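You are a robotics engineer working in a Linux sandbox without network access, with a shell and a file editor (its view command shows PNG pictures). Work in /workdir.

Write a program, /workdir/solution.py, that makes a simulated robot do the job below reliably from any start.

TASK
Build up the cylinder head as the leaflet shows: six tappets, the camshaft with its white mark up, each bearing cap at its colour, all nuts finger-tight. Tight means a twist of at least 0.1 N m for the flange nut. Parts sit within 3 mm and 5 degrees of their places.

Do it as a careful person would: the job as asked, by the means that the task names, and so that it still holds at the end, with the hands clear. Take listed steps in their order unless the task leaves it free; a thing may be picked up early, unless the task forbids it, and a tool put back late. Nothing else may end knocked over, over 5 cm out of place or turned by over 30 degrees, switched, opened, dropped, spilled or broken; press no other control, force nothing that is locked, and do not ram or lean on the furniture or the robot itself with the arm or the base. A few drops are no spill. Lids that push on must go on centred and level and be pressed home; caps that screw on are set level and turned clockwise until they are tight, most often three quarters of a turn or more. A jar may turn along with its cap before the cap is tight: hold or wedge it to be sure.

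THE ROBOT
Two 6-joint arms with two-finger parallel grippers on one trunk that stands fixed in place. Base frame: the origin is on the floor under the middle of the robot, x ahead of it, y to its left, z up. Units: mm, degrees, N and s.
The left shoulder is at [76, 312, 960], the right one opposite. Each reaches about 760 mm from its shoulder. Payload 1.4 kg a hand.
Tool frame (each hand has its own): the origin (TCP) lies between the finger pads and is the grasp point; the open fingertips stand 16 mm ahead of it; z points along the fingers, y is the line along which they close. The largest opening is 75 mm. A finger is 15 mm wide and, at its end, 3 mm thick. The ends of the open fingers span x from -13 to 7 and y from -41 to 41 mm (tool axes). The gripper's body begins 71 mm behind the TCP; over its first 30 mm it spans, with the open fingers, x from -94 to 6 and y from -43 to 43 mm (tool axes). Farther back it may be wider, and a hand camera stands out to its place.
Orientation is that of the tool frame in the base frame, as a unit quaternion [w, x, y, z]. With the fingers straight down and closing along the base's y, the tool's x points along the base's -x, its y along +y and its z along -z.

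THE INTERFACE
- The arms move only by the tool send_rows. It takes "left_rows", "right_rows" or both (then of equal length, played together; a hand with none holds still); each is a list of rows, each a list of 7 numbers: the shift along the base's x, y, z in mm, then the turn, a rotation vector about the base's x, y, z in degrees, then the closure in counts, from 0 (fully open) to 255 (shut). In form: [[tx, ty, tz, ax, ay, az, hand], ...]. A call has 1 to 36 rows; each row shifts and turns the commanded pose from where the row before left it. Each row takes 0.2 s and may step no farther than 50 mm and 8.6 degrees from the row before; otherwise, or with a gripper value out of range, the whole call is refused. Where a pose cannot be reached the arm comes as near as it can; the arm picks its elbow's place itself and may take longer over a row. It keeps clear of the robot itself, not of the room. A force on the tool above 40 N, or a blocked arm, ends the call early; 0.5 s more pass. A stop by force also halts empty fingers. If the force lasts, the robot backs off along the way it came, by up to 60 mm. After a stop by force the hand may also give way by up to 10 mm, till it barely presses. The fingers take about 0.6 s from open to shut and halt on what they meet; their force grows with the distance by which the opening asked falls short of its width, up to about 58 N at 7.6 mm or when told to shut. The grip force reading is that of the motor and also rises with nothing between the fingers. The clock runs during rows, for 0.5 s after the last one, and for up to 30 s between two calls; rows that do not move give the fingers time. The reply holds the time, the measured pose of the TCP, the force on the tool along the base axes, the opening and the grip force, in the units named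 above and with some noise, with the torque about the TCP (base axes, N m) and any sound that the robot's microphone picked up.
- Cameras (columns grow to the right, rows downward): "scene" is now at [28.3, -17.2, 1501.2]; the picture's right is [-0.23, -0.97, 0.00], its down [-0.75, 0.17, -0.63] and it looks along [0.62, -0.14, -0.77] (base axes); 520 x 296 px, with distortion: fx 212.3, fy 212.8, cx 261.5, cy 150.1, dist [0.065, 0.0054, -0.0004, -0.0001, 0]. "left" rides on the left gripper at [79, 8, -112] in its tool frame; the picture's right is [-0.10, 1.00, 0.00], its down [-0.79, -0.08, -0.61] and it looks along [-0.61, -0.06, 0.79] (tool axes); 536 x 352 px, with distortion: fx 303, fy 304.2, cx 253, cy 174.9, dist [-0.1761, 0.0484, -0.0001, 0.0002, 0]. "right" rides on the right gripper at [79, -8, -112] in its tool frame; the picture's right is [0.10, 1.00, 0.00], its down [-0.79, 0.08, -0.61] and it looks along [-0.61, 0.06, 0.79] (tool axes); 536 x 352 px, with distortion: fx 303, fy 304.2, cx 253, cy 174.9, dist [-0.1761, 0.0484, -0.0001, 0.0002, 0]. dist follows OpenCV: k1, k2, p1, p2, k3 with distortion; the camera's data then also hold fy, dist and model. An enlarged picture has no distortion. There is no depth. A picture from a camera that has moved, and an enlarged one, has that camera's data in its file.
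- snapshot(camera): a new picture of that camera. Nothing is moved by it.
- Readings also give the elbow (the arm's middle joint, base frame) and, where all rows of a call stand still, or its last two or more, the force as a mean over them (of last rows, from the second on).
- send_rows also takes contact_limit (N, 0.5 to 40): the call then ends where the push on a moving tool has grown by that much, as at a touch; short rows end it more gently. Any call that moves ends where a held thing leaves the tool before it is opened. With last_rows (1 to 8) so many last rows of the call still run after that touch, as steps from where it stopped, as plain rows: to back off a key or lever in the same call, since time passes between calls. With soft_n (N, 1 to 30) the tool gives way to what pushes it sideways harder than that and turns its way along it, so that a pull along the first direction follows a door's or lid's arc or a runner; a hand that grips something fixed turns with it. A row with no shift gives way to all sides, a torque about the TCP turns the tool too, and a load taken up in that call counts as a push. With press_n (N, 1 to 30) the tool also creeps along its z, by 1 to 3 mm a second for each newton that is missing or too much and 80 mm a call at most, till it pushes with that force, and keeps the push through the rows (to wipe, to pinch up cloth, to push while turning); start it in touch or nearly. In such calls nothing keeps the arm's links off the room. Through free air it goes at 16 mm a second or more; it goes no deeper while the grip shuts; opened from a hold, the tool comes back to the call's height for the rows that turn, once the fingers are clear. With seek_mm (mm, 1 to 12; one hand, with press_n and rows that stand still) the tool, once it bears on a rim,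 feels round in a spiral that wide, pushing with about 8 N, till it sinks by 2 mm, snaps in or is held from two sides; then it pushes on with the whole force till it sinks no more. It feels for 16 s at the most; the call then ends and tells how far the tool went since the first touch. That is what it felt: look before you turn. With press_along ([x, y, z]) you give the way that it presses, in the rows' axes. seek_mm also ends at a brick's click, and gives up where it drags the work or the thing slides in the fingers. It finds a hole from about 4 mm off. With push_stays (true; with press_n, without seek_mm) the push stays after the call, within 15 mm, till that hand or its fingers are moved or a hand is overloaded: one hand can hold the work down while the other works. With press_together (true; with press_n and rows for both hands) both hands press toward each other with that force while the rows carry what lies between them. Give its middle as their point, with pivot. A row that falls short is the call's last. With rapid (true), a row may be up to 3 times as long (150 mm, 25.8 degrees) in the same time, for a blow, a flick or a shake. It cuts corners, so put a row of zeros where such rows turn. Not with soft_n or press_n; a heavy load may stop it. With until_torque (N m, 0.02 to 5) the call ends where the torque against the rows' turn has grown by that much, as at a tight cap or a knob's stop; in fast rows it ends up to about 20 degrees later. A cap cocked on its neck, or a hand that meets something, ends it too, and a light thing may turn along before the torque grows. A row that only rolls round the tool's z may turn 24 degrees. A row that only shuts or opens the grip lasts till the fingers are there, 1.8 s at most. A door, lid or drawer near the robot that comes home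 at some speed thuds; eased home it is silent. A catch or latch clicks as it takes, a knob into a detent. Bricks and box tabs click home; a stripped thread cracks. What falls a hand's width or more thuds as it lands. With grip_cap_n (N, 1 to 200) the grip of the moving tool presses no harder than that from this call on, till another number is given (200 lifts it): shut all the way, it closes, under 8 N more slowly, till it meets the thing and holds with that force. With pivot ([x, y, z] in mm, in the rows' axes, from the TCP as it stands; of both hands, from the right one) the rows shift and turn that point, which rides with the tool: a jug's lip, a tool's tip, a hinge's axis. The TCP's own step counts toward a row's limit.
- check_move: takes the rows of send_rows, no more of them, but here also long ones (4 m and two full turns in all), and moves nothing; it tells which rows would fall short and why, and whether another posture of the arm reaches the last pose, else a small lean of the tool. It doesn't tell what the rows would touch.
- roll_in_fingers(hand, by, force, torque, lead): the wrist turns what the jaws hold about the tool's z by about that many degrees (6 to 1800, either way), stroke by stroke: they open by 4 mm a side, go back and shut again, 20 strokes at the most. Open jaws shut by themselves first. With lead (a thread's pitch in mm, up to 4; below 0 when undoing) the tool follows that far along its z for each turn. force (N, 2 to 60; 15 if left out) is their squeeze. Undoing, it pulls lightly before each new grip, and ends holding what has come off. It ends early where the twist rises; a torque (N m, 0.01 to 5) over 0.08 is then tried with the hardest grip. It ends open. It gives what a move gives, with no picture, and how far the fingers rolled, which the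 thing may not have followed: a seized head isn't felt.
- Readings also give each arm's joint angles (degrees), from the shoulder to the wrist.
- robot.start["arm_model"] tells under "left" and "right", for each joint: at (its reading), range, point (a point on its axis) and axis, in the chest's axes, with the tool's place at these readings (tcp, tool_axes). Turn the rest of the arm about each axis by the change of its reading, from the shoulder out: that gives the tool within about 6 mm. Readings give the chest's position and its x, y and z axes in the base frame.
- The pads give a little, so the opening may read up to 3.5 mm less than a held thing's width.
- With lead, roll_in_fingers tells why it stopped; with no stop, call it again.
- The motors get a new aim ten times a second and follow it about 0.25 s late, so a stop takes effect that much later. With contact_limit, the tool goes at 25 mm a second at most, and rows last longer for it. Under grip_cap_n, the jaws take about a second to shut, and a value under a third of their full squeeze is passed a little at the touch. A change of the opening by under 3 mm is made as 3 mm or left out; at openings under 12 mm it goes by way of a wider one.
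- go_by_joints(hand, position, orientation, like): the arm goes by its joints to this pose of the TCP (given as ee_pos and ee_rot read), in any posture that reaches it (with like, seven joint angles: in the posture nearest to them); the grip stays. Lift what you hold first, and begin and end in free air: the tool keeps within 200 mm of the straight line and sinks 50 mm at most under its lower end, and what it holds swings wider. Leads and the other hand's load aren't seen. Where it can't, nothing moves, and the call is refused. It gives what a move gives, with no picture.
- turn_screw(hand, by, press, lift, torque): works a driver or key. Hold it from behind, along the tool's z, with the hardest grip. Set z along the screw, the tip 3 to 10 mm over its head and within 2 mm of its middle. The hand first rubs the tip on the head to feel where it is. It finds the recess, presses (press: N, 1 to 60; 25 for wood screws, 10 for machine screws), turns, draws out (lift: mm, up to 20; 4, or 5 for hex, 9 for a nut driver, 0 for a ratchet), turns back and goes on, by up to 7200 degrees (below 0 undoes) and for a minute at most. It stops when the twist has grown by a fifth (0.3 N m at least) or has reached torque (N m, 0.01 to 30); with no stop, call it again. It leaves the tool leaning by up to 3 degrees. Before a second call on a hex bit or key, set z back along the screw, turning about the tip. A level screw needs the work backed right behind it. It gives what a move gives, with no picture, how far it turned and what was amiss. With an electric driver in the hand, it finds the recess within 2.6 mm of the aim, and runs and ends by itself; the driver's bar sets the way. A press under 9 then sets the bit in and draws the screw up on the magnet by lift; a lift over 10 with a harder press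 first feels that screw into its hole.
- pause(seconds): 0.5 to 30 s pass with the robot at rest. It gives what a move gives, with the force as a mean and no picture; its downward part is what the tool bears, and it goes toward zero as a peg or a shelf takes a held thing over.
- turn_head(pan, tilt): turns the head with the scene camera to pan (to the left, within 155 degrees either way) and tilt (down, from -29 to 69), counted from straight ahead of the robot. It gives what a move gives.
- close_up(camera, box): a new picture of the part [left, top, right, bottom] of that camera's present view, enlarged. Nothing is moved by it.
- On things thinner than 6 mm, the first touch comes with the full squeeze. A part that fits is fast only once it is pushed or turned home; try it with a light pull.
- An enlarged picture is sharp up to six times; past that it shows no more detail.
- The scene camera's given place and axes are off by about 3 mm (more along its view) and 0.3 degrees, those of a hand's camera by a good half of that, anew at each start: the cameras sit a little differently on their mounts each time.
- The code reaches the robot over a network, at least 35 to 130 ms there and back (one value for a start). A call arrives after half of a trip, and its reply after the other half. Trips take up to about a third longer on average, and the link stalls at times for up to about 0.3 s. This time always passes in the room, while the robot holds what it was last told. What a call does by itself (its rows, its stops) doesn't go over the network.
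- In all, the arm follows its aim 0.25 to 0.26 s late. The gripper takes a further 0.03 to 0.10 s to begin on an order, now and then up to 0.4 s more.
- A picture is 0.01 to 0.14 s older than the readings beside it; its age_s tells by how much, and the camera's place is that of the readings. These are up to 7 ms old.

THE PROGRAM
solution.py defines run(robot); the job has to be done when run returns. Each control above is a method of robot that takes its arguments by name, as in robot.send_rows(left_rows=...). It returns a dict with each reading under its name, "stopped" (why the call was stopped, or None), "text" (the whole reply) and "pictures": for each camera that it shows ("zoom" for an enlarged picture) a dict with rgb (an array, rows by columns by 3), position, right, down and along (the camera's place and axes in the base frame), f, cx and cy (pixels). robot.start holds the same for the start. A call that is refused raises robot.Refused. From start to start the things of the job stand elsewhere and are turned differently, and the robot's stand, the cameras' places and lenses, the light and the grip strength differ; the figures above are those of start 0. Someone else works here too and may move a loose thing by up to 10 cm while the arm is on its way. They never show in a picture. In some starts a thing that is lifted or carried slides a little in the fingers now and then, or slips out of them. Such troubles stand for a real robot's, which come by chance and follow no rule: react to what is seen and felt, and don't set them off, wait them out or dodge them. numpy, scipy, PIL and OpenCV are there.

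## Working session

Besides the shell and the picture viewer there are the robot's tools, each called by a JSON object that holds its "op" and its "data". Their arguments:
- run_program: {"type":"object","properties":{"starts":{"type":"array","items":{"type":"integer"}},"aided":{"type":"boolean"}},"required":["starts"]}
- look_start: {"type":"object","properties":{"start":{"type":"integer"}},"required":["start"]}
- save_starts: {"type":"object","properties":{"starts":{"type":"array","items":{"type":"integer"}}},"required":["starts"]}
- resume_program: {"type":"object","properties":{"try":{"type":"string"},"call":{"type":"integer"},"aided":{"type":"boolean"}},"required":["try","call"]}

Start 0 reads:
time: 0.0
left_ee_pos: [253.0, 471.3, 1017.0]
left_ee_rot: [-0.002, -0.006, 1.0, 0.005]
left_wrist_force: [-0.5, 0.9, 0.3]
left_torque: [-0.01, 0.01, 0.04]
left_finger_gap: 75.0
left_grip_force: 0.0
left_joint angles: [-35.6, 4.9, 0.0, 91.1, 83.9, 90.6, -34.9]
left_elbow: [95.0, 324.9, 1222.8]
right_ee_pos: [300.3, -140.4, 1021.5]
right_ee_rot: [-0.004, -0.005, 1.0, 0.005]
right_wrist_force: [-0.7, -0.1, -0.2]
right_torque: [0.03, -0.02, 0.03]
right_finger_gap: 75.0
right_grip_force: 0.0
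right_joint angles: [29.0, 12.7, 0.0, 81.0, 86.3, 89.3, 28.4]
right_elbow: [128.0, -262.0, 1218.1]
chest position: [0.0, -0.0, 960.1]
chest axes: [[1.0, -0.0002, 0.0], [0.0002, 1.0, 0.0], [0.0, 0.0, 1.0]]
head pan, tilt: [-13.0, 50.7]
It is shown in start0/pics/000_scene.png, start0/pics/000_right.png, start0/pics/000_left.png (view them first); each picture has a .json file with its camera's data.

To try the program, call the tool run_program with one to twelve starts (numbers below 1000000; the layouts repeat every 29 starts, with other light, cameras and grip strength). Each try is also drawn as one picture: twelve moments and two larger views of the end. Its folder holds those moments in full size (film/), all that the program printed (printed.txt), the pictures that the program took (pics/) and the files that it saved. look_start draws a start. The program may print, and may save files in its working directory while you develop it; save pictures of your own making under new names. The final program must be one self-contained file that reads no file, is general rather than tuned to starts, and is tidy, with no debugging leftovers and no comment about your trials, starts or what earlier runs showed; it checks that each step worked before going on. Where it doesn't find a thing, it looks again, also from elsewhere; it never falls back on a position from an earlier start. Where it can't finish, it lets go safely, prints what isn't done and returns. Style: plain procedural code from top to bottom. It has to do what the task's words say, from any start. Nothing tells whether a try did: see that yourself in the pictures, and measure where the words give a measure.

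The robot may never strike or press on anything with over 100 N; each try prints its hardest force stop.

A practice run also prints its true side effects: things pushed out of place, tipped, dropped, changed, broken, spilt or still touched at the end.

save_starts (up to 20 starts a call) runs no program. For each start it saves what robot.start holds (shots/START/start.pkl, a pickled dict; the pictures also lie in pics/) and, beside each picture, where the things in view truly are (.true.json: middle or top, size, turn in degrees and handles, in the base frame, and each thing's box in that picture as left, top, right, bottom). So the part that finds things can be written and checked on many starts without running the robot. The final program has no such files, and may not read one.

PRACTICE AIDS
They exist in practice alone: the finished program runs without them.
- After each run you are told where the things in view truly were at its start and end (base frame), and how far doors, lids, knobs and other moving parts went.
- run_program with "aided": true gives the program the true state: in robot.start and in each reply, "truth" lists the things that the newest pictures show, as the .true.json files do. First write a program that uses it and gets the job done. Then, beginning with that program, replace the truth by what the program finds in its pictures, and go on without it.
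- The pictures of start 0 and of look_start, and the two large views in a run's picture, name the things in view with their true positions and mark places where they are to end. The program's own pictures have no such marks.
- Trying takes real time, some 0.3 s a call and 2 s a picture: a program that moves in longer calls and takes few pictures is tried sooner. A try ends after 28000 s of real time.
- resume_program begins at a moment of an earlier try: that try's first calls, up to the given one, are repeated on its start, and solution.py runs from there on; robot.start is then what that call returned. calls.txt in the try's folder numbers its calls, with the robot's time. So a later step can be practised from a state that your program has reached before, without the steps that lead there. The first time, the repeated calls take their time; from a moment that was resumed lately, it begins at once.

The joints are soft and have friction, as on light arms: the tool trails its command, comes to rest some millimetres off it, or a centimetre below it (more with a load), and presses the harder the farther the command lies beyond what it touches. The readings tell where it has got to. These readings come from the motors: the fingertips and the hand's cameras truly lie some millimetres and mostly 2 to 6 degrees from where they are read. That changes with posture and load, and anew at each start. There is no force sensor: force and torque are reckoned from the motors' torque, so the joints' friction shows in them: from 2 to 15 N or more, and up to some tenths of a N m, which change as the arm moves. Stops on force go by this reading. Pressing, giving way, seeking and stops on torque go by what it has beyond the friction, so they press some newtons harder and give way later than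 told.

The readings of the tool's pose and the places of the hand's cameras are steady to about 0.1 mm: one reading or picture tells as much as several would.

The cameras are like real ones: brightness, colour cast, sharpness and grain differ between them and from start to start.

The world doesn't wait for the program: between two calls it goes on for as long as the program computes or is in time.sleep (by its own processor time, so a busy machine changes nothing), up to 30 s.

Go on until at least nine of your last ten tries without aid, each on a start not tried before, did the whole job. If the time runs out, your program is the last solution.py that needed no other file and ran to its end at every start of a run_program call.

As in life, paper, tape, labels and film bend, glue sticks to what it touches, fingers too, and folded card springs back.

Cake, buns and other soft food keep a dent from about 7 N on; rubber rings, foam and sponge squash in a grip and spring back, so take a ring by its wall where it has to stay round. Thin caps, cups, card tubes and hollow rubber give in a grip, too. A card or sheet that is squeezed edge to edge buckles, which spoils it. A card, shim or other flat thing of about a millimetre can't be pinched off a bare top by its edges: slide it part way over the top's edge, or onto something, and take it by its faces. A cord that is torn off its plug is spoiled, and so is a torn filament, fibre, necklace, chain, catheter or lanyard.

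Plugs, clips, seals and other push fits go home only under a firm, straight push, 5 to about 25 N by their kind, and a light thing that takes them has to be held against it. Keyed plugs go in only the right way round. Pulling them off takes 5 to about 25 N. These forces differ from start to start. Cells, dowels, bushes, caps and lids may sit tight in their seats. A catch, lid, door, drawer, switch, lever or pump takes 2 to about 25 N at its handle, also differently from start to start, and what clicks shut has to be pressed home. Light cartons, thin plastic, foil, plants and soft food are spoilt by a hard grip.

```bash
cd /workdir; ls -laR . | head -50; cat start0/pics/*.json; nproc; free -g; python3 -c "import cv2, numpy, scipy; print(cv2.__version__, numpy.__version__, scipy.__version__)"
```

```text
.:
total 16
drwxr-xr-x  4 agent agent 4096 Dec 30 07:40 .
drwxr-xr-x 22 root  root  4096 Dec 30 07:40 ..
drwxr-xr-x  2 agent agent 4096 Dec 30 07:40 pics
drwxr-xr-x  3 agent agent 4096 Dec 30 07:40 start0

./pics:
total 8
drwxr-xr-x 2 agent agent 4096 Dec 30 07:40 .
drwxr-xr-x 4 agent agent 4096 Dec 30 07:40 ..

./start0:
total 12
drwxr-xr-x 3 agent agent 4096 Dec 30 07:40 .
drwxr-xr-x 4 agent agent 4096 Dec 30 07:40 ..
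drwxr-xr-x 2 agent agent 4096 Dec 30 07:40 pics

./start0/pics:
total 788
drwxr-xr-x 2 agent agent   4096 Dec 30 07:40 .
drwxr-xr-x 3 agent agent   4096 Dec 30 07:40 ..
-rw-r--r-- 1 agent agent    275 Jan  1  1970 000_left.json
-rw-r--r-- 1 agent agent 283248 Jan  1  1970 000_left.png
-rw-r--r-- 1 agent agent    275 Jan  1  1970 000_right.json
-rw-r--r-- 1 agent agent 242456 Jan  1  1970 000_right.png
-rw-r--r-- 1 agent agent    273 Jan  1  1970 000_scene.json
-rw-r--r-- 1 agent agent 252146 Jan  1  1970 000_scene.png
{"position": [174.5, 477.3, 1129.8], "right": [0.088, 0.9961, 0.0098], "down": [0.7909, -0.0757, 0.6073], "along": [0.6057, -0.0457, -0.7944], "f": 303.0, "cx": 253.0, "cy": 174.9, "fy": 304.2, "dist": [-0.1761, 0.0484, -0.0001, 0.0002, 0], "model": "radial", "age_s": 0.025}{"position": [222.6, -149.8, 1133.9], "right": [-0.1058, 0.9943, 0.0122], "down": [0.7903, 0.0767, 0.6079], "along": [0.6035, 0.074, -0.7939], "f": 303.0, "cx": 253.0, "cy": 174.9, "fy": 304.2, "dist": [-0.1761, 0.0484, -0.0001, 0.0002, 0], "model": "radial", "age_s": 0.045}{"position": [28.3, -17.2, 1501.2], "right": [-0.2258, -0.9742, 0.0], "down": [-0.7538, 0.1747, -0.6334], "along": [0.6171, -0.143, -0.7738], "f": 212.3, "cx": 261.5, "cy": 150.1, "fy": 212.8, "dist": [0.065, 0.0054, -0.0004, -0.0001, 0], "model": "radial", "age_s": 0.026}2
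               total        used        free      shared  buff/cache   available
Mem:               3           0           3           0           0           3
Swap:              0           0           0
4.12.0 2.3.5 1.16.1
```

View /workdir/start0/pics/000_scene.png

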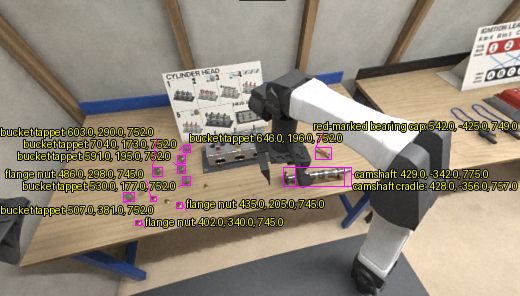

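View /workdir/start0/pics/000_right.png

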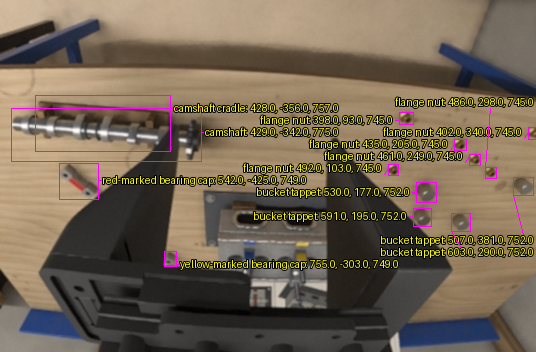

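View /workdir/start0/pics/000_left.png

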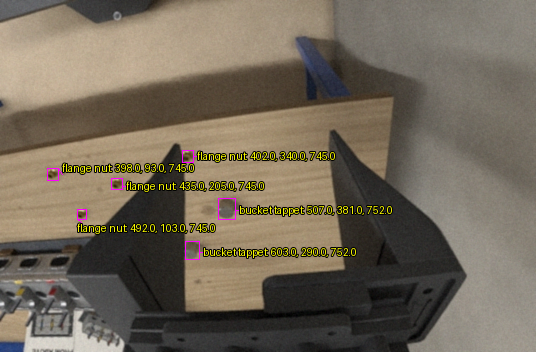

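{"op": "save_starts", "data": {"starts": [0,1,2,3,4,5,6,7,8,9,10,11,12,13,14]}}

```text
shots/0: start.pkl, pics/000_scene.true.json, pics/000_right.true.json, pics/000_left.true.json
shots/1: start.pkl, pics/000_scene.true.json, pics/000_right.true.json, pics/000_left.true.json
shots/2: start.pkl, pics/000_scene.true.json, pics/000_right.true.json, pics/000_left.true.json
shots/3: start.pkl, pics/000_scene.true.json, pics/000_right.true.json, pics/000_left.true.json
shots/4: start.pkl, pics/000_scene.true.json, pics/000_right.true.json, pics/000_left.true.json
shots/5: start.pkl, pics/000_scene.true.json, pics/000_right.true.json, pics/000_left.true.json
shots/6: start.pkl, pics/000_scene.true.json, pics/000_right.true.json, pics/000_left.true.json
shots/7: start.pkl, pics/000_scene.true.json, pics/000_right.true.json, pics/000_left.true.json
shots/8: start.pkl, pics/000_scene.true.json, pics/000_right.true.json, pics/000_left.true.json
shots/9: start.pkl, pics/000_scene.true.json, pics/000_right.true.json, pics/000_left.true.json
shots/10: start.pkl, pics/000_scene.true.json, pics/000_right.true.json, pics/000_left.true.json
shots/11: start.pkl, pics/000_scene.true.json, pics/000_right.true.json, pics/000_left.true.json
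shots/12: start.pkl, pics/000_scene.true.json, pics/000_right.true.json, pics/000_left.true.json
shots/13: start.pkl, pics/000_scene.true.json, pics/000_right.true.json, pics/000_left.true.json
shots/14: start.pkl, pics/000_scene.true.json, pics/000_right.true.json, pics/000_left.true.json
```

{"op": "look_start", "data": {"start": 1}}

```text
time: 0.0
left_ee_pos: [297.2, 152.1, 1021.5]
left_ee_rot: [0.001, 0.006, 1.0, 0.002]
left_wrist_force: [0.3, 1.1, 0.8]
left_torque: [-0.03, -0.03, -0.01]
left_finger_gap: 74.9
left_grip_force: 0.0
left_joint angles: [27.9, 10.8, 0.0, 83.3, 85.9, 90.2, 27.2]
left_elbow: [120.8, 267.9, 1219.2]
right_ee_pos: [254.0, -94.3, 1021.0]
right_ee_rot: [-0.004, -0.005, 1.0, 0.003]
right_wrist_force: [-0.1, 0.6, -0.2]
right_torque: [0.01, 0.02, 0.03]
right_finger_gap: 74.9
right_grip_force: 0.1
right_joint angles: [40.6, 10.2, 0.0, 84.2, 85.7, 89.4, 40.0]
right_elbow: [111.0, -257.0, 1220.1]
chest position: [0.0, -0.1, 960.2]
chest axes: [[1.0, -0.0002, 0.0], [0.0002, 1.0, 0.0], [0.0, 0.0, 1.0]]
head pan, tilt: [-4.9, 59.6]
pictures: runs/002_start1/pics/000_scene.png, runs/002_start1/pics/000_right.png, runs/002_start1/pics/000_left.png
```

{"op": "save_starts", "data": {"starts": [15,16,17,18,19,20,21,22,23,24,25,26,27,28]}}

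```text
shots/15: start.pkl, pics/000_scene.true.json, pics/000_right.true.json, pics/000_left.true.json
shots/16: start.pkl, pics/000_scene.true.json, pics/000_right.true.json, pics/000_left.true.json
shots/17: start.pkl, pics/000_scene.true.json, pics/000_right.true.json, pics/000_left.true.json
shots/18: start.pkl, pics/000_scene.true.json, pics/000_right.true.json, pics/000_left.true.json
shots/19: start.pkl, pics/000_scene.true.json, pics/000_right.true.json, pics/000_left.true.json
shots/20: start.pkl, pics/000_scene.true.json, pics/000_right.true.json, pics/000_left.true.json
shots/21: start.pkl, pics/000_scene.true.json, pics/000_right.true.json, pics/000_left.true.json
shots/22: start.pkl, pics/000_scene.true.json, pics/000_right.true.json, pics/000_left.true.json
shots/23: start.pkl, pics/000_scene.true.json, pics/000_right.true.json, pics/000_left.true.json
shots/24: start.pkl, pics/000_scene.true.json, pics/000_right.true.json, pics/000_left.true.json
shots/25: start.pkl, pics/000_scene.true.json, pics/000_right.true.json, pics/000_left.true.json
shots/26: start.pkl, pics/000_scene.true.json, pics/000_right.true.json, pics/000_left.true.json
shots/27: start.pkl, pics/000_scene.true.json, pics/000_right.true.json, pics/000_left.true.json
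shots/28: start.pkl, pics/000_scene.true.json, pics/000_right.true.json, pics/000_left.true.json
```

```bash
cd /workdir; ls shots/0 shots/0/pics; cat shots/0/pics/*.true.json; python3 -c "
import pickle
d=pickle.load(open('shots/0/start.pkl','rb'))
for k,v in d.items():
    if k=='pictures':
        for c,p in v.items(): print(c,{a:(b if a!='rgb' else b.shape) for a,b in p.items()})
    else: print(k,v)
"
```

```text
shots/0:
pics
start.pkl

shots/0/pics:
000_left.json
000_left.png
000_left.true.json
000_right.json
000_right.png
000_right.true.json
000_scene.json
000_scene.png
000_scene.true.json
{"time_s": 0.0, "things": [{"name": "bucket tappet", "centre": [530.0, 177.0, 752.0], "size": [26.0, 26.0, 24.0], "yaw": 26.0, "tilt": 0, "foot_top_z": [740.0, 764.0]}, {"name": "bucket tappet", "centre": [591.0, 195.0, 752.0], "size": [26.0, 26.0, 24.0], "yaw": -96.0, "tilt": 0, "foot_top_z": [740.0, 764.0]}, {"name": "bucket tappet", "centre": [507.0, 381.0, 752.0], "size": [26.0, 26.0, 24.0], "yaw": -110.0, "tilt": 0, "foot_top_z": [740.0, 764.0], "box": [218, 198, 235, 219]}, {"name": "bucket tappet", "centre": [704.0, 173.0, 752.0], "size": [26.0, 26.0, 24.0], "yaw": 15.0, "tilt": 0, "foot_top_z": [740.0, 764.0]}, {"name": "bucket tappet", "centre": [646.0, 196.0, 752.0], "size": [26.0, 26.0, 24.0], "yaw": 131.0, "tilt": 0, "foot_top_z": [740.0, 764.0]}, {"name": "bucket tappet", "centre": [603.0, 290.0, 752.0], "size": [26.0, 26.0, 24.0], "yaw": -96.0, "tilt": 0, "foot_top_z": [740.0, 764.0], "box": [185, 241, 199, 259]}, {"name": "camshaft", "centre": [429.0, -342.0, 775.0], "size": [271.0, 55.0, 55.0], "yaw": -94.0, "tilt": 0, "foot_top_z": [747.0, 803.0]}, {"name": "red-marked bearing cap", "centre": [542.0, -425.0, 749.0], "size": [18.0, 66.0, 18.0], "yaw": 129.0, "tilt":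 0, "foot_top_z": [740.0, 758.0]}, {"name": "yellow-marked bearing cap", "centre": [755.0, -303.0, 749.0], "size": [18.0, 66.0, 18.0], "yaw": -129.0, "tilt": 0, "foot_top_z": [740.0, 758.0]}, {"name": "flange nut", "centre": [492.0, 103.0, 745.0], "size": [17.0, 17.0, 11.0], "yaw": -146.0, "tilt": 0, "foot_top_z": [740.0, 751.0], "box": [77, 209, 86, 219]}, {"name": "flange nut", "centre": [402.0, 340.0, 745.0], "size": [17.0, 17.0, 11.0], "yaw": 18.0, "tilt": 0, "foot_top_z": [740.0, 751.0], "box": [182, 150, 193, 162]}, {"name": "flange nut", "centre": [461.0, 249.0, 745.0], "size": [17.0, 17.0, 11.0], "yaw": 62.0, "tilt": 0, "foot_top_z": [740.0, 751.0]}, {"name": "flange nut", "centre": [398.0, 93.0, 745.0], "size": [17.0, 17.0, 11.0], "yaw": 1.0, "tilt": 0, "foot_top_z": [740.0, 751.0], "box": [47, 168, 58, 180]}, {"name": "flange nut", "centre": [435.0, 205.0, 745.0], "size": [17.0, 17.0, 11.0], "yaw": 135.0, "tilt": 0, "foot_top_z": [740.0, 751.0], "box": [111, 178, 122, 189]}, {"name": "flange nut", "centre": [486.0, 298.0, 745.0], "size": [17.0, 17.0, 11.0], "yaw": 30.0, "tilt": 0, "foot_top_z": [740.0, 751.0]}, {"name": "camshaft cradle", "centre": [428.0, -356.0, 757.0], "size": [200.0, 44.0, 34.0], "yaw": -94.0, "tilt": 0, "foot_top_z": [740.0, 774.0]}]}{"time_s": 0.0, "things": [{"name": "bucket tappet", "centre": [530.0, 177.0, 752.0], "size": [26.0, 26.0, 24.0], "yaw": 26.0, "tilt": 0, "foot_top_z": [740.0, 764.0], "box": [416, 182, 436, 202]}, {"name": "bucket tappet", "centre": [591.0, 195.0, 752.0], "size": [26.0, 26.0, 24.0], "yaw": -96.0, "tilt": 0, "foot_top_z": [740.0, 764.0], "box": [413, 208, 431, 226]}, {"name": "bucket tappet", "centre": [507.0, 381.0, 752.0], "size": [26.0, 26.0, 24.0], "yaw": -110.0, "tilt": 0, "foot_top_z": [740.0, 764.0], "box":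 [513, 177, 533, 195]}, {"name": "bucket tappet", "centre": [704.0, 173.0, 752.0], "size": [26.0, 26.0, 24.0], "yaw": 15.0, "tilt": 0, "foot_top_z": [740.0, 764.0]}, {"name": "bucket tappet", "centre": [646.0, 196.0, 752.0], "size": [26.0, 26.0, 24.0], "yaw": 131.0, "tilt": 0, "foot_top_z": [740.0, 764.0]}, {"name": "bucket tappet", "centre": [603.0, 290.0, 752.0], "size": [26.0, 26.0, 24.0], "yaw": -96.0, "tilt": 0, "foot_top_z": [740.0, 764.0], "box": [451, 213, 470, 231]}, {"name": "camshaft", "centre": [429.0, -342.0, 775.0], "size": [271.0, 55.0, 55.0], "yaw": -94.0, "tilt": 0, "foot_top_z": [747.0, 803.0], "box": [11, 108, 201, 161]}, {"name": "red-marked bearing cap", "centre": [542.0, -425.0, 749.0], "size": [18.0, 66.0, 18.0], "yaw": 129.0, "tilt": 0, "foot_top_z": [740.0, 758.0], "box": [59, 163, 98, 199]}, {"name": "yellow-marked bearing cap", "centre": [755.0, -303.0, 749.0], "size": [18.0, 66.0, 18.0], "yaw": -129.0, "tilt": 0, "foot_top_z": [740.0, 758.0], "box": [164, 251, 176, 266]}, {"name": "flange nut", "centre": [492.0, 103.0, 745.0], "size": [17.0, 17.0, 11.0], "yaw": -146.0, "tilt": 0, "foot_top_z": [740.0, 751.0], "box": [388, 164, 398, 175]}, {"name": "flange nut", "centre": [402.0, 340.0, 745.0], "size": [17.0, 17.0, 11.0], "yaw": 18.0, "tilt": 0, "foot_top_z": [740.0, 751.0], "box": [528, 127, 542, 139]}, {"name": "flange nut", "centre": [461.0, 249.0, 745.0], "size": [17.0, 17.0, 11.0], "yaw": 62.0, "tilt": 0, "foot_top_z": [740.0, 751.0], "box": [469, 154, 480, 165]}, {"name": "flange nut", "centre": [398.0, 93.0, 745.0], "size": [17.0, 17.0, 11.0], "yaw": 1.0, "tilt": 0, "foot_top_z": [740.0, 751.0], "box": [399, 112, 413, 124]}, {"name": "flange nut", "centre": [435.0, 205.0, 745.0], "size": [17.0, 17.0, 11.0], "yaw": 135.0, "tilt": 0, "foot_top_z":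 [740.0, 751.0], "box": [454, 139, 466, 150]}, {"name": "flange nut", "centre": [486.0, 298.0, 745.0], "size": [17.0, 17.0, 11.0], "yaw": 30.0, "tilt": 0, "foot_top_z": [740.0, 751.0], "box": [485, 167, 496, 178]}, {"name": "camshaft cradle", "centre": [428.0, -356.0, 757.0], "size": [200.0, 44.0, 34.0], "yaw": -94.0, "tilt": 0, "foot_top_z": [740.0, 774.0], "box": [35, 95, 170, 151]}]}{"time_s": 0.0, "things": [{"name": "bucket tappet", "centre": [530.0, 177.0, 752.0], "size": [26.0, 26.0, 24.0], "yaw": 26.0, "tilt": 0, "foot_top_z": [740.0, 764.0], "box": [182, 176, 190, 185]}, {"name": "bucket tappet", "centre": [591.0, 195.0, 752.0], "size": [26.0, 26.0, 24.0], "yaw": -96.0, "tilt": 0, "foot_top_z": [740.0, 764.0], "box": [177, 165, 185, 173]}, {"name": "bucket tappet", "centre": [507.0, 381.0, 752.0], "size": [26.0, 26.0, 24.0], "yaw": -110.0, "tilt": 0, "foot_top_z": [740.0, 764.0], "box": [123, 192, 134, 201]}, {"name": "bucket tappet", "centre": [704.0, 173.0, 752.0], "size": [26.0, 26.0, 24.0], "yaw": 15.0, "tilt": 0, "foot_top_z": [740.0, 764.0], "box": [183, 145, 190, 152]}, {"name": "bucket tappet", "centre": [646.0, 196.0, 752.0], "size": [26.0, 26.0, 24.0], "yaw": 131.0, "tilt": 0, "foot_top_z": [740.0, 764.0], "box": [177, 155, 185, 163]}, {"name": "bucket tappet", "centre": [603.0, 290.0, 752.0], "size": [26.0, 26.0, 24.0], "yaw": -96.0, "tilt": 0, "foot_top_z": [740.0, 764.0], "box": [152, 167, 162, 176]}, {"name": "camshaft", "centre": [429.0, -342.0, 775.0], "size": [271.0, 55.0, 55.0], "yaw": -94.0, "tilt": 0, "foot_top_z": [747.0, 803.0], "box": [283, 167, 351, 186]}, {"name": "red-marked bearing cap", "centre": [542.0, -425.0, 749.0], "size": [18.0, 66.0, 18.0], "yaw": 129.0, "tilt": 0, "foot_top_z": [740.0, 758.0], "box": [315, 147, 331, 159]}, {"name":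 "yellow-marked bearing cap", "centre": [755.0, -303.0, 749.0], "size": [18.0, 66.0, 18.0], "yaw": -129.0, "tilt": 0, "foot_top_z": [740.0, 758.0]}, {"name": "flange nut", "centre": [492.0, 103.0, 745.0], "size": [17.0, 17.0, 11.0], "yaw": -146.0, "tilt": 0, "foot_top_z": [740.0, 751.0]}, {"name": "flange nut", "centre": [402.0, 340.0, 745.0], "size": [17.0, 17.0, 11.0], "yaw": 18.0, "tilt": 0, "foot_top_z": [740.0, 751.0], "box": [135, 220, 141, 225]}, {"name": "flange nut", "centre": [461.0, 249.0, 745.0], "size": [17.0, 17.0, 11.0], "yaw": 62.0, "tilt": 0, "foot_top_z": [740.0, 751.0]}, {"name": "flange nut", "centre": [398.0, 93.0, 745.0], "size": [17.0, 17.0, 11.0], "yaw": 1.0, "tilt": 0, "foot_top_z": [740.0, 751.0]}, {"name": "flange nut", "centre": [435.0, 205.0, 745.0], "size": [17.0, 17.0, 11.0], "yaw": 135.0, "tilt": 0, "foot_top_z": [740.0, 751.0], "box": [176, 202, 182, 208]}, {"name": "flange nut", "centre": [486.0, 298.0, 745.0], "size": [17.0, 17.0, 11.0], "yaw": 30.0, "tilt": 0, "foot_top_z": [740.0, 751.0], "box": [150, 196, 156, 201]}, {"name": "camshaft cradle", "centre": [428.0, -356.0, 757.0], "size": [200.0, 44.0, 34.0], "yaw": -94.0, "tilt": 0, "foot_top_z": [740.0, 774.0], "box": [295, 167, 344, 186]}]}stopped None
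text time: 0.0
left_ee_pos: [253.0, 471.3, 1017.0]
left_ee_rot: [-0.002, -0.006, 1.0, 0.005]
left_wrist_force: [-0.5, 0.9, 0.3]
left_torque: [-0.01, 0.01, 0.04]
left_finger_gap: 75.0
left_grip_force: 0.0
left_joint angles: [-35.6, 4.9, 0.0, 91.1, 83.9, 90.6, -34.9]
left_elbow: [95.0, 324.9, 1222.8]
right_ee_pos: [300.3, -140.4, 1021.5]
right_ee_rot: [-0.004, -0.005, 1.0, 0.005]
right_wrist_force: [-0.7, -0.1, -0.2]
right_torque: [0.03, -0.02, 0.03]
right_finger_gap: 75.0
right_grip_force: 0.0
right_joint angles: [29.0, 12.7, 0.0, 81.0, 86.3, 89.3, 28.4]
right_elbow: [128.0, -262.0, 1218.1]
chest position: [0.0, -0.0, 960.1]
chest axes: [[1.0, -0.0002, 0.0], [0.0002, 1.0, 0.0], [0.0, 0.0, 1.0]]
head pan, tilt: [-13.0, 50.7]
time 0.0
left_ee_pos [253.0, 471.3, 1017.0]
left_ee_rot [-0.002, -0.006, 1.0, 0.005]
left_wrist_force [-0.5, 0.9, 0.3]
left_torque [-0.01, 0.01, 0.04]
left_finger_gap 75.0
left_grip_force 0.0
left_joint angles [-35.6, 4.9, 0.0, 91.1, 83.9, 90.6, -34.9]
left_elbow [95.0, 324.9, 1222.8]
right_ee_pos [300.3, -140.4, 1021.5]
right_ee_rot [-0.004, -0.005, 1.0, 0.005]
right_wrist_force [-0.7, -0.1, -0.2]
right_torque [0.03, -0.02, 0.03]
right_finger_gap 75.0
right_grip_force 0.0
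right_joint angles [29.0, 12.7, 0.0, 81.0, 86.3, 89.3, 28.4]
right_elbow [128.0, -262.0, 1218.1]
chest position [0.0, -0.0, 960.1]
chest axes [[1.0, -0.0002, 0.0], [0.0002, 1.0, 0.0], [0.0, 0.0, 1.0]]
head pan, tilt [-13.0, 50.7]
scene {'position': array([  28.3,  -17.2, 1501.2]), 'right': array([-0.2258, -0.9742,  0.    ]), 'down': array([-0.7538,  0.1747, -0.6334]), 'along': array([ 0.6171, -0.143 , -0.7738]), 'f': 212.3, 'cx': 261.5, 'cy': 150.1, 'fy': 212.8, 'dist': array([ 0.065 ,  0.0054, -0.0004, -0.0001,  0.    ]), 'model': 'radial', 'age_s': 0.026, 'rgb': (296, 520, 3)}
right {'position': array([ 222.6, -149.8, 1133.9]), 'right': array([-0.1058,  0.9943,  0.0122]), 'down': array([0.7903, 0.0767, 0.6079]), 'along': array([ 0.6035,  0.074 , -0.7939]), 'f': 303.0, 'cx': 253.0, 'cy': 174.9, 'fy': 304.2, 'dist': array([-1.761e-01,  4.840e-02, -1.000e-04,  2.000e-04,  0.000e+00]), 'model': 'radial', 'age_s': 0.045, 'rgb': (352, 536, 3)}
left {'position': array([ 174.5,  477.3, 1129.8]), 'right': array([0.088 , 0.9961, 0.0098]), 'down': array([ 0.7909, -0.0757,  0.6073]), 'along': array([ 0.6057, -0.0457, -0.7944]), 'f': 303.0, 'cx': 253.0, 'cy': 174.9, 'fy': 304.2, 'dist': array([-1.761e-01,  4.840e-02, -1.000e-04,  2.000e-04,  0.000e+00]), 'model': 'radial', 'age_s': 0.025, 'rgb': (352, 536, 3)}
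arm_model {'left': {'at': [-35.62, 4.87, 0.0, 91.1, 83.93, 90.62, -34.94], 'range': [[-148.0, 173.0], [-88.0, 118.0], [0.0, 0.0], [2.0, 175.0], [-88.0, 88.0], [2.0, 178.0], [-118.0, 118.0]], 'point': [[60.0, 300.0, -40.9], [76.3, 311.6, 0.0], [76.3, 311.6, 0.0], [94.5, 324.7, 263.0], [297.7, 470.2, 297.2], [329.9, 493.3, 223.3], [297.6, 470.7, 187.9]], 'axis': [[0.0, 0.0, -1.0], [-0.5824, 0.8129, 0.0], [0.0, 0.0, 0.0], [-0.5824, 0.8129, 0.0], [-0.5824, 0.8129, 0.0], [0.8129, 0.5824, 0.0016], [0.005, -0.0097, 0.9999]], 'slides': [False, False, False, False, False, False, False], 'tcp': [252.9, 471.4, 57.1], 'tool_axes': [[-0.9999, -0.0118, 0.0049], [-0.0118, 0.9999, 0.0097], [-0.005, 0.0097, -0.9999]]}, 'right': {'at': [29.01, 12.73, 0.0, 80.96, 86.34, 89.27, 28.38], 'range': [[-148.0, 173.0], [-88.0, 118.0], [0.0, 0.0], [2.0, 175.0], [-88.0, 88.0], [2.0, 178.0], [-118.0, 118.0]], 'point': [[60.0, -300.0, -40.9], [77.5, -290.3, 0.0], [77.5, -290.3, 0.0], [128.3, -262.1, 257.5], [345.5, -141.6, 301.6], [380.1, -122.5, 227.6], [345.3, -141.3, 192.3]], 'axis': [[0.0, 0.0, 1.0], [-0.485, 0.8745, 0.0], [0.0, 0.0, 0.0], [-0.485, 0.8745, 0.0], [-0.485, 0.8745, 0.0], [-0.8745, -0.485, 0.0004], [-0.0065, 0.011, -0.9999]], 'slides': [False, False, False, False, False, False, False], 'tcp': [300.4, -140.3, 61.6], 'tool_axes': [[-0.9999, -0.011, 0.0064], [-0.0109, 0.9999, 0.0111], [-0.0065, 0.011, -0.9999]]}}
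```

```bash
cd /workdir; cat > summ.py <<'E'
import json,pickle,glob
for s in range(29):
    d=pickle.load(open(f'shots/{s}/start.pkl','rb'))
    T={}
    for c in ['scene','left','right']:
        for t in json.load(open(f'shots/{s}/pics/000_{c}.true.json'))['things']:
            T[(t['name'],tuple(t['centre']))]=t
    print('---',s,d['head pan, tilt'],d['left_ee_pos'],d['right_ee_pos'],d['chest position'])
    by={}
    for (n,c),t in T.items(): by.setdefault(n,[]).append((int(c[0]),int(c[1]),int(c[2]))+((int(t['yaw']),) if 'nut' not in n and 'tappet' not in n else ())+((t['tilt'],) if t['tilt'] else ()))
    for n,v in by.items(): print('  ',n,*v)
E
python3 summ.py | head -120
cat > solution.py <<'E'
import pickle
def run(robot):
    print(robot.start.keys())
    print([m for m in dir(robot) if not m.startswith('_')])
    r=robot.send_rows(right_rows=[[-10,-45,0,0,0,0,0]]*8)
    print(r['text'])
    print(r.keys(), r.get('pictures',{}).keys())
    r=robot.snapshot(camera='scene')
    print(r['text'])
    for box in ([160,55,290,140],[195,120,305,185],[160,60,230,110],[215,55,285,105],[170,95,240,145],[215,90,285,140],[275,135,365,195],[110,135,220,230]):
        r=robot.close_up(camera='scene',box=box)
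        print(r['text'])
        print({k:(v if k!='rgb' else v.shape) for k,v in r['pictures']['zoom'].items()})
    if 'truth' in r: print(r['truth'])
E
```

```text
--- 0 [-13.0, 50.7] [253.0, 471.3, 1017.0] [300.3, -140.4, 1021.5] [0.0, -0.0, 960.1]
   bucket tappet (530, 177, 752) (591, 195, 752) (507, 381, 752) (704, 173, 752) (646, 196, 752) (603, 290, 752)
   camshaft (429, -342, 775, -94)
   red-marked bearing cap (542, -425, 749, 129)
   yellow-marked bearing cap (755, -303, 749, -129)
   flange nut (492, 103, 745) (402, 340, 745) (461, 249, 745) (398, 93, 745) (435, 205, 745) (486, 298, 745)
   camshaft cradle (428, -356, 757, -94)
--- 1 [-4.9, 59.6] [297.2, 152.1, 1021.5] [254.0, -94.3, 1021.0] [0.0, -0.1, 960.2]
   bucket tappet (580, 221, 752) (523, 143, 752) (534, 369, 752) (626, 115, 752) (701, 176, 752) (485, 318, 752)
   camshaft (323, -332, 775, -84)
   red-marked bearing cap (478, -418, 749, -15)
   yellow-marked bearing cap (481, -542, 749, 49)
   blue-marked bearing cap (477, -339, 749, 51)
   flange nut (370, 15, 745) (341, 181, 745) (448, 267, 745) (411, 76, 745) (302, 53, 745) (473, 215, 745)
--- 2 [-9.4, 63.6] [278.4, 183.0, 1023.1] [396.8, -300.2, 883.0] [0.1, -0.2, 960.0]
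   bucket tappet (380, 216, 752) (391, 313, 752) (323, 373, 752) (429, 257, 752) (588, 260, 752) (505, 313, 752)
   camshaft (266, -230, 775, -97)
   red-marked bearing cap (459, -261, 749, -144)
   yellow-marked bearing cap (611, -363, 749, 130)
   blue-marked bearing cap (535, -219, 749, 164)
   flange nut (278, 191, 745) (270, 261, 745) (250, 357, 745) (237, 129, 745) (328, 210, 745) (302, 312, 745)
--- 3 [0.4, 60.0] [319.6, 234.1, 1021.8] [263.3, -71.3, 1021.7] [-0.0, 0.1, 959.9]
   bucket tappet (519, 222, 752) (607, 339, 752) (399, 281, 752) (656, 236, 752) (780, 241, 752) (431, 417, 752)
   camshaft (408, -194, 775, -91)
   red-marked bearing cap (630, -237, 749, -131)
   yellow-marked bearing cap (540, -452, 749, 23)
   blue-marked bearing cap (544, -240, 749, -73)
   flange nut (478, 290, 745) (358, 277, 745) (311, 242, 745) (413, 202, 745) (550, 266, 745) (290, 327, 745)
--- 4 [5.0, 60.5] [326.2, 274.6, 1021.1] [397.1, -301.7, 883.0] [-0.0, 0.1, 959.9]
   bucket tappet (349, 199, 752) (350, 287, 752) (416, 474, 752) (597, 281, 752) (523, 266, 752) (648, 364, 752)
   camshaft (349, -215, 775, -86)
   red-marked bearing cap (622, -274, 749, 25)
   yellow-marked bearing cap (479, -326, 749, -44)
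   blue-marked bearing cap (523, -204, 749, 153)
   flange nut (355, 245, 745) (280, 230, 745) (279, 313, 745) (425, 236, 745) (433, 303, 745) (300, 405, 745)
--- 5 [2.4, 56.8] [304.4, 253.5, 1021.3] [261.7, -68.6, 1021.5] [-0.1, -0.0, 959.9]
   bucket tappet (531, 200, 752) (451, 322, 752) (505, 354, 752) (648, 241, 752) (519, 286, 752) (679, 405, 752)
   camshaft (411, -155, 775, -83)
   red-marked bearing cap (550, -265, 749, -11)
   yellow-marked bearing cap (709, -331, 749, -119)
   blue-marked bearing cap (630, -241, 749, -38)
   flange nut (426, 223, 745) (352, 210, 745) (392, 290, 745) (442, 127, 745) (580, 282, 745) (420, 371, 745)
--- 6 [0.3, 58.2] [232.8, 495.9, 1019.0] [397.2, -301.3, 882.7] [0.1, -0.0, 960.1]
   bucket tappet (451, 193, 752) (562, 229, 752) (552, 310, 752) (678, 215, 752) (508, 209, 752) (588, 380, 752)
   camshaft (359, -151, 775, -95)
   red-marked bearing cap (515, -256, 749, 107)
   yellow-marked bearing cap (746, -396, 749, 127)
   blue-marked bearing cap (619, -226, 749, 126)
   flange nut (350, 167, 745) (382, 205, 745) (342, 218, 745) (406, 65, 745) (457, 242, 745) (526, 354, 745)
--- 7 [-8.1, 59.3] [297.3, 156.4, 1022.1] [257.8, -90.4, 1021.1] [0.2, 0.0, 959.9]
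   bucket tappet (516, 140, 752) (535, 205, 752) (450, 368, 752) (669, 71, 752) (680, 141, 752) (739, 195, 752)
   camshaft (318, -358, 775, -97)
   red-marked bearing cap (490, -398, 749, 105)
   yellow-marked bearing cap (535, -551, 749, 28)
   blue-marked bearing cap (423, -307, 749, 16)
   flange nut (368, 131, 745) (346, 175, 745) (489, 260, 745) (428, 62, 745) (375, 30, 745) (320, 320, 745)
--- 8 [-13.4, 67.3] [258.2, 466.8, 1017.9] [298.8, -143.6, 1021.5] [-0.1, -0.1, 960.0]
   bucket tappet (451, 184, 752) (517, 289, 752) (456, 293, 752) (580, 11, 752) (558, 168, 752) (581, 319, 752)
   camshaft (258, -293, 775, -90)
   red-marked bearing cap (352, -386, 749, 31)
   yellow-marked bearing cap (538, -508, 749, -5)
   blue-marked bearing cap (461, -276, 749, 83)
   flange nut (322, -27, 745) (235, 70, 745) (230, 210, 745) (339, 65, 745) (398, 270, 745) (316, 268, 745)
--- 9 [-14.4, 60.7] [290.7, 166.7, 1022.3] [262.2, -69.8, 1021.6] [0.0, 0.1, 959.8]
   bucket tappet (575, 176, 752) (456, 168, 752) (351, 273, 752) (521, 149, 752) (523, 301, 752) (571, 242, 752)
   camshaft (260, -255, 775, -94)
   red-marked bearing cap (473, -365, 749, 46)
   yellow-marked bearing cap (353, -370, 749, 38)
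   blue-marked bearing cap (656, -208, 749, -58)
   flange nut (343, -78, 745) (253, 63, 745) (368, 178, 745) (297, 55, 745) (346, 49, 745) (322, 171, 745)
--- 10 [2.2, 61.2] [293.4, 263.4, 1021.3] [396.1, -297.8, 882.6] [0.0, 0.1, 960.1]
   bucket tappet (341, 105, 752) (326, 167, 752) (374, 308, 752) (430, 230, 752) (557, 287, 752) (687, 306, 752)
   camshaft (316, -199, 775, -83)
   red-marked bearing cap (684, -270, 749, -77)
   yellow-marked bearing cap (550, -322, 749, 114)
   blue-marked bearing cap (434, -252, 749, -31)
   flange nut (305, 262, 745) (312, 333, 745) (293, 424, 745) (502, 200, 745) (429, 308, 745) (442, 459, 745)
--- 11 [-11.2, 63.6] [286.1, 431.5, 1017.4] [319.4, -231.4, 1021.3] [-0.0, -0.1, 960.1]
   bucket tappet (357, 28, 752) (405, 116, 752) (508, 191, 752) (679, 55, 752) (541, 70, 752) (552, 137, 752)
   camshaft (293, -378, 775, -98)
   red-marked bearing cap (400, -366, 749, -99)
   yellow-marked bearing cap (447, -464, 749, -25)
   blue-marked bearing cap (593, -405, 749, -148)
   flange nut (365, -66, 745) (260, 49, 745) (376, 234, 745) (274, -90, 745) (408, 173, 745) (329, 122, 745)
--- 12 [-17.0, 50.7] [295.2, 155.1, 1023.4] [397.2, -300.2, 883.3] [-0.1, 0.1, 959.9]
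   bucket tappet (396, 158, 752) (487, 259, 752) (544, 256, 752) (525, 201, 752) (612, 230, 752) (535, 344, 752)
   camshaft (421, -314, 775, -95)
   red-marked bearing cap (602, -332, 749, -113)
   yellow-marked bearing cap (555, -406, 749, -40)
   blue-marked bearing cap (573, -223, 749, -12)
   flange nut (328, 191, 745) (334, 150, 745) (373, 394, 745) (296, 23, 745) (311, 111, 745) (345, 299, 745)
--- 13 [-14.3, 62.7] [301.7, 140.0, 1022.3] [259.7, -80.3, 1021.4] [-0.2, 0.0, 960.1]
   bucket tappet (447, 144, 752) (471, 242, 752) (397, 339, 752) (601, 17, 752) (609, 199, 752) (402, 223, 752)
   camshaft (282, -229, 775, -90)
   red-marked bearing cap (416, -483, 749, 97)
   yellow-marked bearing cap (593, -432, 749, -113)
   blue-marked bearing cap (429, -274, 749, -116)
   flange nut (355, -25, 745) (286, 211, 745) (402, 270, 745) (340, -73, 745) (251, -12, 745) (348, 221, 745)
--- 14 [-13.6, 61.6] [297.1, 146.7, 1023.1] [302.5, -140.6, 1022.0] [-0.0, 0.1, 960.1]
   bucket tappet (343, 122, 752) (411, 224, 752) (305, 179, 752) (516, 187, 752) (668, 99, 752) (588, 241, 752)
   camshaft (301, -360, 775, -104)
   red-marked bearing cap (439, -390, 749, -158)
   yellow-marked bearing cap (516, -345, 749, 152)
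   blue-marked bearing cap (613, -260, 749, 31)
   flange nut (416, 174, 745) (282, 85, 745) (253, 172, 745) (348, 32, 745) (464, 241, 745) (372, 286, 745)
--- 15 [3.1, 58.9] [240.8, 488.2, 1020.0] [259.2, -78.1, 1021.8] [0.0, -0.1, 960.1]
   bucket tappet (391, 153, 752) (540, 218, 752) (358, 374, 752) (594, 204, 752) (688, 273, 752) (506, 296, 752)
   camshaft (393, -293, 775, -99)
   red-marked bearing cap (758, -303, 749, -131)
   yellow-marked bearing cap (608, -359, 749, -103)
   blue-marked bearing cap (505, -302, 749, -128)
   flange nut (386, 257, 745) (359, 316, 745) (457, 385, 745) (393, 66, 745) (452, 184, 745) (546, 337, 745)
--- 16 [-3.3, 62.5] [290.8, 169.1, 1022.2] [260.2, -82.3, 1020.9] [-0.0, 0.1, 960.0]
   bucket tappet (486, 161, 752) (442, 275, 752) (594, 180, 752) (592, 340, 752) (541, 243, 752)
   camshaft (256, -215, 775, -94)
   red-marked bearing cap (523, -318, 749, 22)
   yellow-marked bearing cap (478, -427, 749, 131)
   blue-marked bearing cap (364, -250, 749, -161)
   flange nut (253, -20, 745) (274, 179, 745) (261, 226, 745) (329, 9, 745) (260, 126, 745) (382, 191, 745)
   camshaft cradle (254, -228, 757, -94)
```

{"op": "run_program", "data": {"starts": [0], "aided": true}}

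```text
start 0: the program ran to its end; ended at 3 s after 10 calls; force stops 0; side effects: none; picture: runs/004_start0/film.png
truly, at the start (base frame, mm): bucket tappet middle [530.0, 177.0, 752.0], turned 26.0 degrees; bucket tappet middle [591.0, 195.0, 752.0], turned -96.0 degrees; bucket tappet middle [507.0, 381.0, 752.0], turned -110.0 degrees; bucket tappet middle [704.0, 173.0, 752.0], turned 15.0 degrees; bucket tappet middle [646.0, 196.0, 752.0], turned 131.0 degrees; bucket tappet middle [603.0, 290.0, 752.0], turned -96.0 degrees; camshaft middle [429.0, -342.0, 775.0], turned -94.0 degrees; red-marked bearing cap middle [542.0, -425.0, 749.0], turned 129.0 degrees; yellow-marked bearing cap middle [755.0, -303.0, 749.0], turned -129.0 degrees; flange nut middle [492.0, 103.0, 745.0], turned -146.0 degrees; flange nut middle [402.0, 340.0, 745.0], turned 18.0 degrees; flange nut middle [461.0, 249.0, 745.0], turned 62.0 degrees; flange nut middle [398.0, 93.0, 745.0], turned 1.0 degrees; flange nut middle [435.0, 205.0, 745.0], turned 135.0 degrees; flange nut middle [486.0, 298.0, 745.0], turned 30.0 degrees; camshaft cradle middle [428.0, -356.0, 757.0], turned -94.0 degrees
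truly, at the end (base frame, mm): bucket tappet middle [530.0, 177.0, 752.0], turned 26.0 degrees; bucket tappet middle [591.0, 195.0, 752.0], turned -96.0 degrees; bucket tappet middle [507.0, 381.0, 752.0], turned -110.0 degrees; bucket tappet middle [704.0, 173.0, 752.0], turned 15.0 degrees; bucket tappet middle [646.0, 196.0, 752.0], turned 131.0 degrees; bucket tappet middle [603.0, 290.0, 752.0], turned -96.0 degrees; camshaft middle [429.0, -342.0, 775.0], turned -94.0 degrees; red-marked bearing cap middle [542.0, -425.0, 749.0], turned 129.0 degrees; yellow-marked bearing cap middle [755.0, -303.0, 749.0], turned -129.0 degrees; blue-marked bearing cap middle [561.0, -317.0, 749.0], turned 53.0 degrees; flange nut middle [492.0, 103.0, 745.0], turned -146.0 degrees; flange nut middle [402.0, 340.0, 745.0], turned 18.0 degrees; flange nut middle [461.0, 249.0, 745.0], turned 62.0 degrees; flange nut middle [398.0, 93.0, 745.0], turned 1.0 degrees; flange nut middle [435.0, 205.0, 745.0], turned 135.0 degrees; flange nut middle [486.0, 298.0, 745.0], turned 30.0 degrees
t': array([-0.2256, -0.9742,  0.    ]), 'down': array([-0.7538,  0.1746, -0.6334]), 'along': array([ 0.6171, -0.1429, -0.7738]), 'f': 667.7, 'cx': 555.0, 'cy': 47.2, 'age_s': 0.042, 'rgb': (295, 520, 3)}
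[{'name': 'bucket tappet', 'centre': [530.0, 177.0, 752.0], 'size': [26.0, 26.0, 24.0], 'yaw': 26.0, 'tilt': 0, 'foot_top_z': [740.0, 764.0]}, {'name': 'bucket tappet', 'centre': [591.0, 195.0, 752.0], 'size': [26.0, 26.0, 24.0], 'yaw': -96.0, 'tilt': 0, 'foot_top_z': [740.0, 764.0]}, {'name': 'bucket tappet', 'centre': [507.0, 381.0, 752.0], 'size': [26.0, 26.0, 24.0], 'yaw': -110.0, 'tilt': 0, 'foot_top_z': [740.0, 764.0]}, {'name': 'bucket tappet', 'centre': [704.0, 173.0, 752.0], 'size': [26.0, 26.0, 24.0], 'yaw': 15.0, 'tilt': 0, 'foot_top_z': [740.0, 764.0]}, {'name': 'bucket tappet', 'centre': [646.0, 196.0, 752.0], 'size': [26.0, 26.0, 24.0], 'yaw': 131.0, 'tilt': 0, 'foot_top_z': [740.0, 764.0]}, {'name': 'bucket tappet', 'centre': [603.0, 290.0, 752.0], 'size': [26.0, 26.0, 24.0], 'yaw': -96.0, 'tilt': 0, 'foot_top_z': [740.0, 764.0]}, {'name': 'camshaft', 'centre': [429.0, -342.0, 775.0], 'size': [271.0, 55.0, 55.0], 'yaw': -94.0, 'tilt': 0, 'foot_top_z': [747.0, 803.0]}, {'name': 'red-marked bearing cap', 'centre': [542.0, -425.0, 749.0], 'size': [18.0, 66.0, 18.0], 'yaw': 129.0, 'tilt': 0, 'foot_top_z': [740.0, 758.0]}, {'name': 'yellow-marked bearing cap', 'centre': [755.0, -303.0, 749.0], 'size': [18.0, 66.0, 18.0], 'yaw': -129.0, 'tilt': 0, 'foot_top_z': [740.0, 758.0]}, {'name': 'blue-marked bearing cap', 'centre': [561.0, -317.0, 749.0], 'size': [18.0, 66.0, 18.0], 'yaw': 53.0, 'tilt': 0, 'foot_top_z': [740.0, 758.0]}, {'name': 'flange nut', 'centre': [492.0, 103.0, 745.0], 'size': [17.0, 17.0, 11.0], 'yaw': -146.0, 'tilt': 0, 'foot_top_z': [740.0, 751.0]}, {'name': 'flange nut', 'centre': [402.0, 340.0, 745.0], 'size': [17.0, 17.0, 11.0], 'yaw': 18.0, 'tilt': 0, 'foot_top_z': [740.0, 751.0]}, {'name': 'flange nut', 'centre': [461.0, 249.0, 745.0], 'size':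 [17.0, 17.0, 11.0], 'yaw': 62.0, 'tilt': 0, 'foot_top_z': [740.0, 751.0]}, {'name': 'flange nut', 'centre': [398.0, 93.0, 745.0], 'size': [17.0, 17.0, 11.0], 'yaw': 1.0, 'tilt': 0, 'foot_top_z': [740.0, 751.0]}, {'name': 'flange nut', 'centre': [435.0, 205.0, 745.0], 'size': [17.0, 17.0, 11.0], 'yaw': 135.0, 'tilt': 0, 'foot_top_z': [740.0, 751.0]}, {'name': 'flange nut', 'centre': [486.0, 298.0, 745.0], 'size': [17.0, 17.0, 11.0], 'yaw': 30.0, 'tilt': 0, 'foot_top_z': [740.0, 751.0]}]
```

```bash
cd /workdir; ls runs/004_start0 runs/004_start0/*/; head -c 3500 runs/004_start0/printed.txt; cat runs/004_start0/calls.txt
```

```text
runs/004_start0:
calls.txt
film
film.png
pics
printed.txt
solution.py

runs/004_start0/film/:
00_0s.png
01_0s.png
02_0s.png
03_2s.png
04_2s.png
05_2s.png
06_2s.png
07_2s.png
08_2s.png
09_3s.png
10_3s.png
11_3s.png

runs/004_start0/pics/:
000_left.json
000_left.png
000_right.json
000_right.png
000_scene.json
000_scene.png
002_scene.json
002_scene.png
003_zoom.json
003_zoom.png
004_zoom.json
004_zoom.png
005_zoom.json
005_zoom.png
006_zoom.json
006_zoom.png
007_zoom.json
007_zoom.png
008_zoom.json
008_zoom.png
009_zoom.json
009_zoom.png
010_zoom.json
010_zoom.png
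dict_keys(['stopped', 'text', 'time', 'left_ee_pos', 'left_ee_rot', 'left_wrist_force', 'left_torque', 'left_finger_gap', 'left_grip_force', 'left_joint angles', 'left_elbow', 'right_ee_pos', 'right_ee_rot', 'right_wrist_force', 'right_torque', 'right_finger_gap', 'right_grip_force', 'right_joint angles', 'right_elbow', 'chest position', 'chest axes', 'head pan, tilt', 'truth', 'pictures', 'arm_model'])
['Refused', 'start']
time: 2.2
left_ee_pos: [253.0, 471.3, 1017.0]
left_ee_rot: [-0.002, -0.006, 1.0, 0.005]
left_wrist_force: [-0.7, -0.1, 0.3]
left_torque: [-0.01, 0.03, -0.01]
left_finger_gap: 75.0
left_grip_force: 0.0
left_joint angles: [-35.6, 4.9, 0.0, 91.1, 83.9, 90.6, -34.9]
left_elbow: [95.0, 324.9, 1222.8]
right_ee_pos: [216.7, -497.9, 1020.8]
right_ee_rot: [-0.008, 0.014, 1.0, 0.003]
right_wrist_force: [-1.5, 1.6, -1.9]
right_torque: [0.02, -0.01, -0.06]
right_finger_gap: 75.0
right_grip_force: 0.0
right_joint angles: [-44.5, 3.6, 0.0, 91.8, 85.5, 90.4, -42.9]
right_elbow: [86.1, -326.1, 1223.2]
right joints allow a turn about the tool's z of: [170.0, -70.0]
chest position: [0.0, -0.0, 960.1]
chest axes: [[1.0, 0.0, 0.0], [0.0, 1.0, 0.0], [0.0, 0.0, 1.0]]
head pan, tilt: [-13.0, 50.7]
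dict_keys(['stopped', 'text', 'time', 'left_ee_pos', 'left_ee_rot', 'left_wrist_force', 'left_torque', 'left_finger_gap', 'left_grip_force', 'left_joint angles', 'left_elbow', 'right_ee_pos', 'right_ee_rot', 'right_wrist_force', 'right_torque', 'right_finger_gap', 'right_grip_force', 'right_joint angles', 'right_elbow', "right joints allow a turn about the tool's z of", 'chest position', 'chest axes', 'head pan, tilt', 'truth', 'pictures']) dict_keys([])
taken
3.53 times; it has an f, cx and cy of its own
{'position': array([  28.3,  -17.2, 1501.2]), 'right': array([-0.2257, -0.9742,  0.    ]), 'down': array([-0.7538,  0.1746, -0.6334]), 'along': array([ 0.6171, -0.143 , -0.7738]), 'f': 750.1, 'cx': 386.3, 'cy': 330.3, 'age_s': 0.039, 'rgb': (295, 520, 3)}
4.56 times; it has an f, cx and cy of its own
{'position': array([  28.3,  -17.2, 1501.2]), 'right': array([-0.2257, -0.9742,  0.    ]), 'down': array([-0.7538,  0.1746, -0.6334]), 'along': array([ 0.6171, -0.1429, -0.7738]), 'f': 968.2, 'cx': 311.7, 'cy': 136.8, 'age_s': 0.028, 'rgb': (295, 520, 3)}
5.98 times; it has an f, cx and cy of its own
{'position': array([  28.4,  -17.2, 1501.2]), 'right': array([-0.2257, -0.9742,  0.    ]), 'down': array([-0.7538,  0.1746, -0.6334]), 'along': array([ 0.6171, -0.1429, -0.7738]), 'f': 1269.3, 'cx': 651.3, 'cy': 530.3, 'age_s': 0.038, 'rgb': (295, 520, 3)}
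6.05 times; it has an f, cx and cy of its own
{'position': array([  28.4,  -17.2, 1501.2]), 'right': array([-0.2256, -0.9742,  0.    ]), 'down': array([-0.7538,  0.1746, -0.6334]), 'along': array([ 0.6171, -0.1429, -0.7738]), 'f': 1283.6, 'cx': 329.0, 'cy': 565.7, 'age_s': 0.047, 'rgb': (295, 520, 3)}
5.95 times; it has an f, cx and cy of its own
{'position': array([  28.4,  -17.2, 1501.2]), 'right': array([-0.2256, -0.9742,  0.    ]), 'down': array([-0.7538,  0.1746, -0.6334]), 'along': array([ 0.6171, -0.1429, -0.7738]), 'f': 1263.2, 'cx': 592.4, 'cy': 325.2, 'age_s': 0.023, 'rgb': (295, 520, 3)}
5.95 times; it has an f, cx and cy of its own
{'position': array([  28.4,  -17.2, 1501.2]), 'right': array([-0.2256, -0.9742,  0.    ]), 'down': array([-0.7538,  0.1746, -0.6334]), 'along': array([ 0.6171, -0.1429, -0.7738]), 'f': 1263.2, 'cx': 327.9, 'cy': 354.8, 'age_s': 0.033, 'rgb': (295, 520, 3)}
4.95 1 2.2 s send_rows
2 2.3 s snapshot
3 2.4 s close_up
4 2.5 s close_up
5 2.6 s close_up
6 2.7 s close_up
7 2.8 s close_up
8 2.9 s close_up
9 3.0 s close_up
10 3.1 s close_up
```

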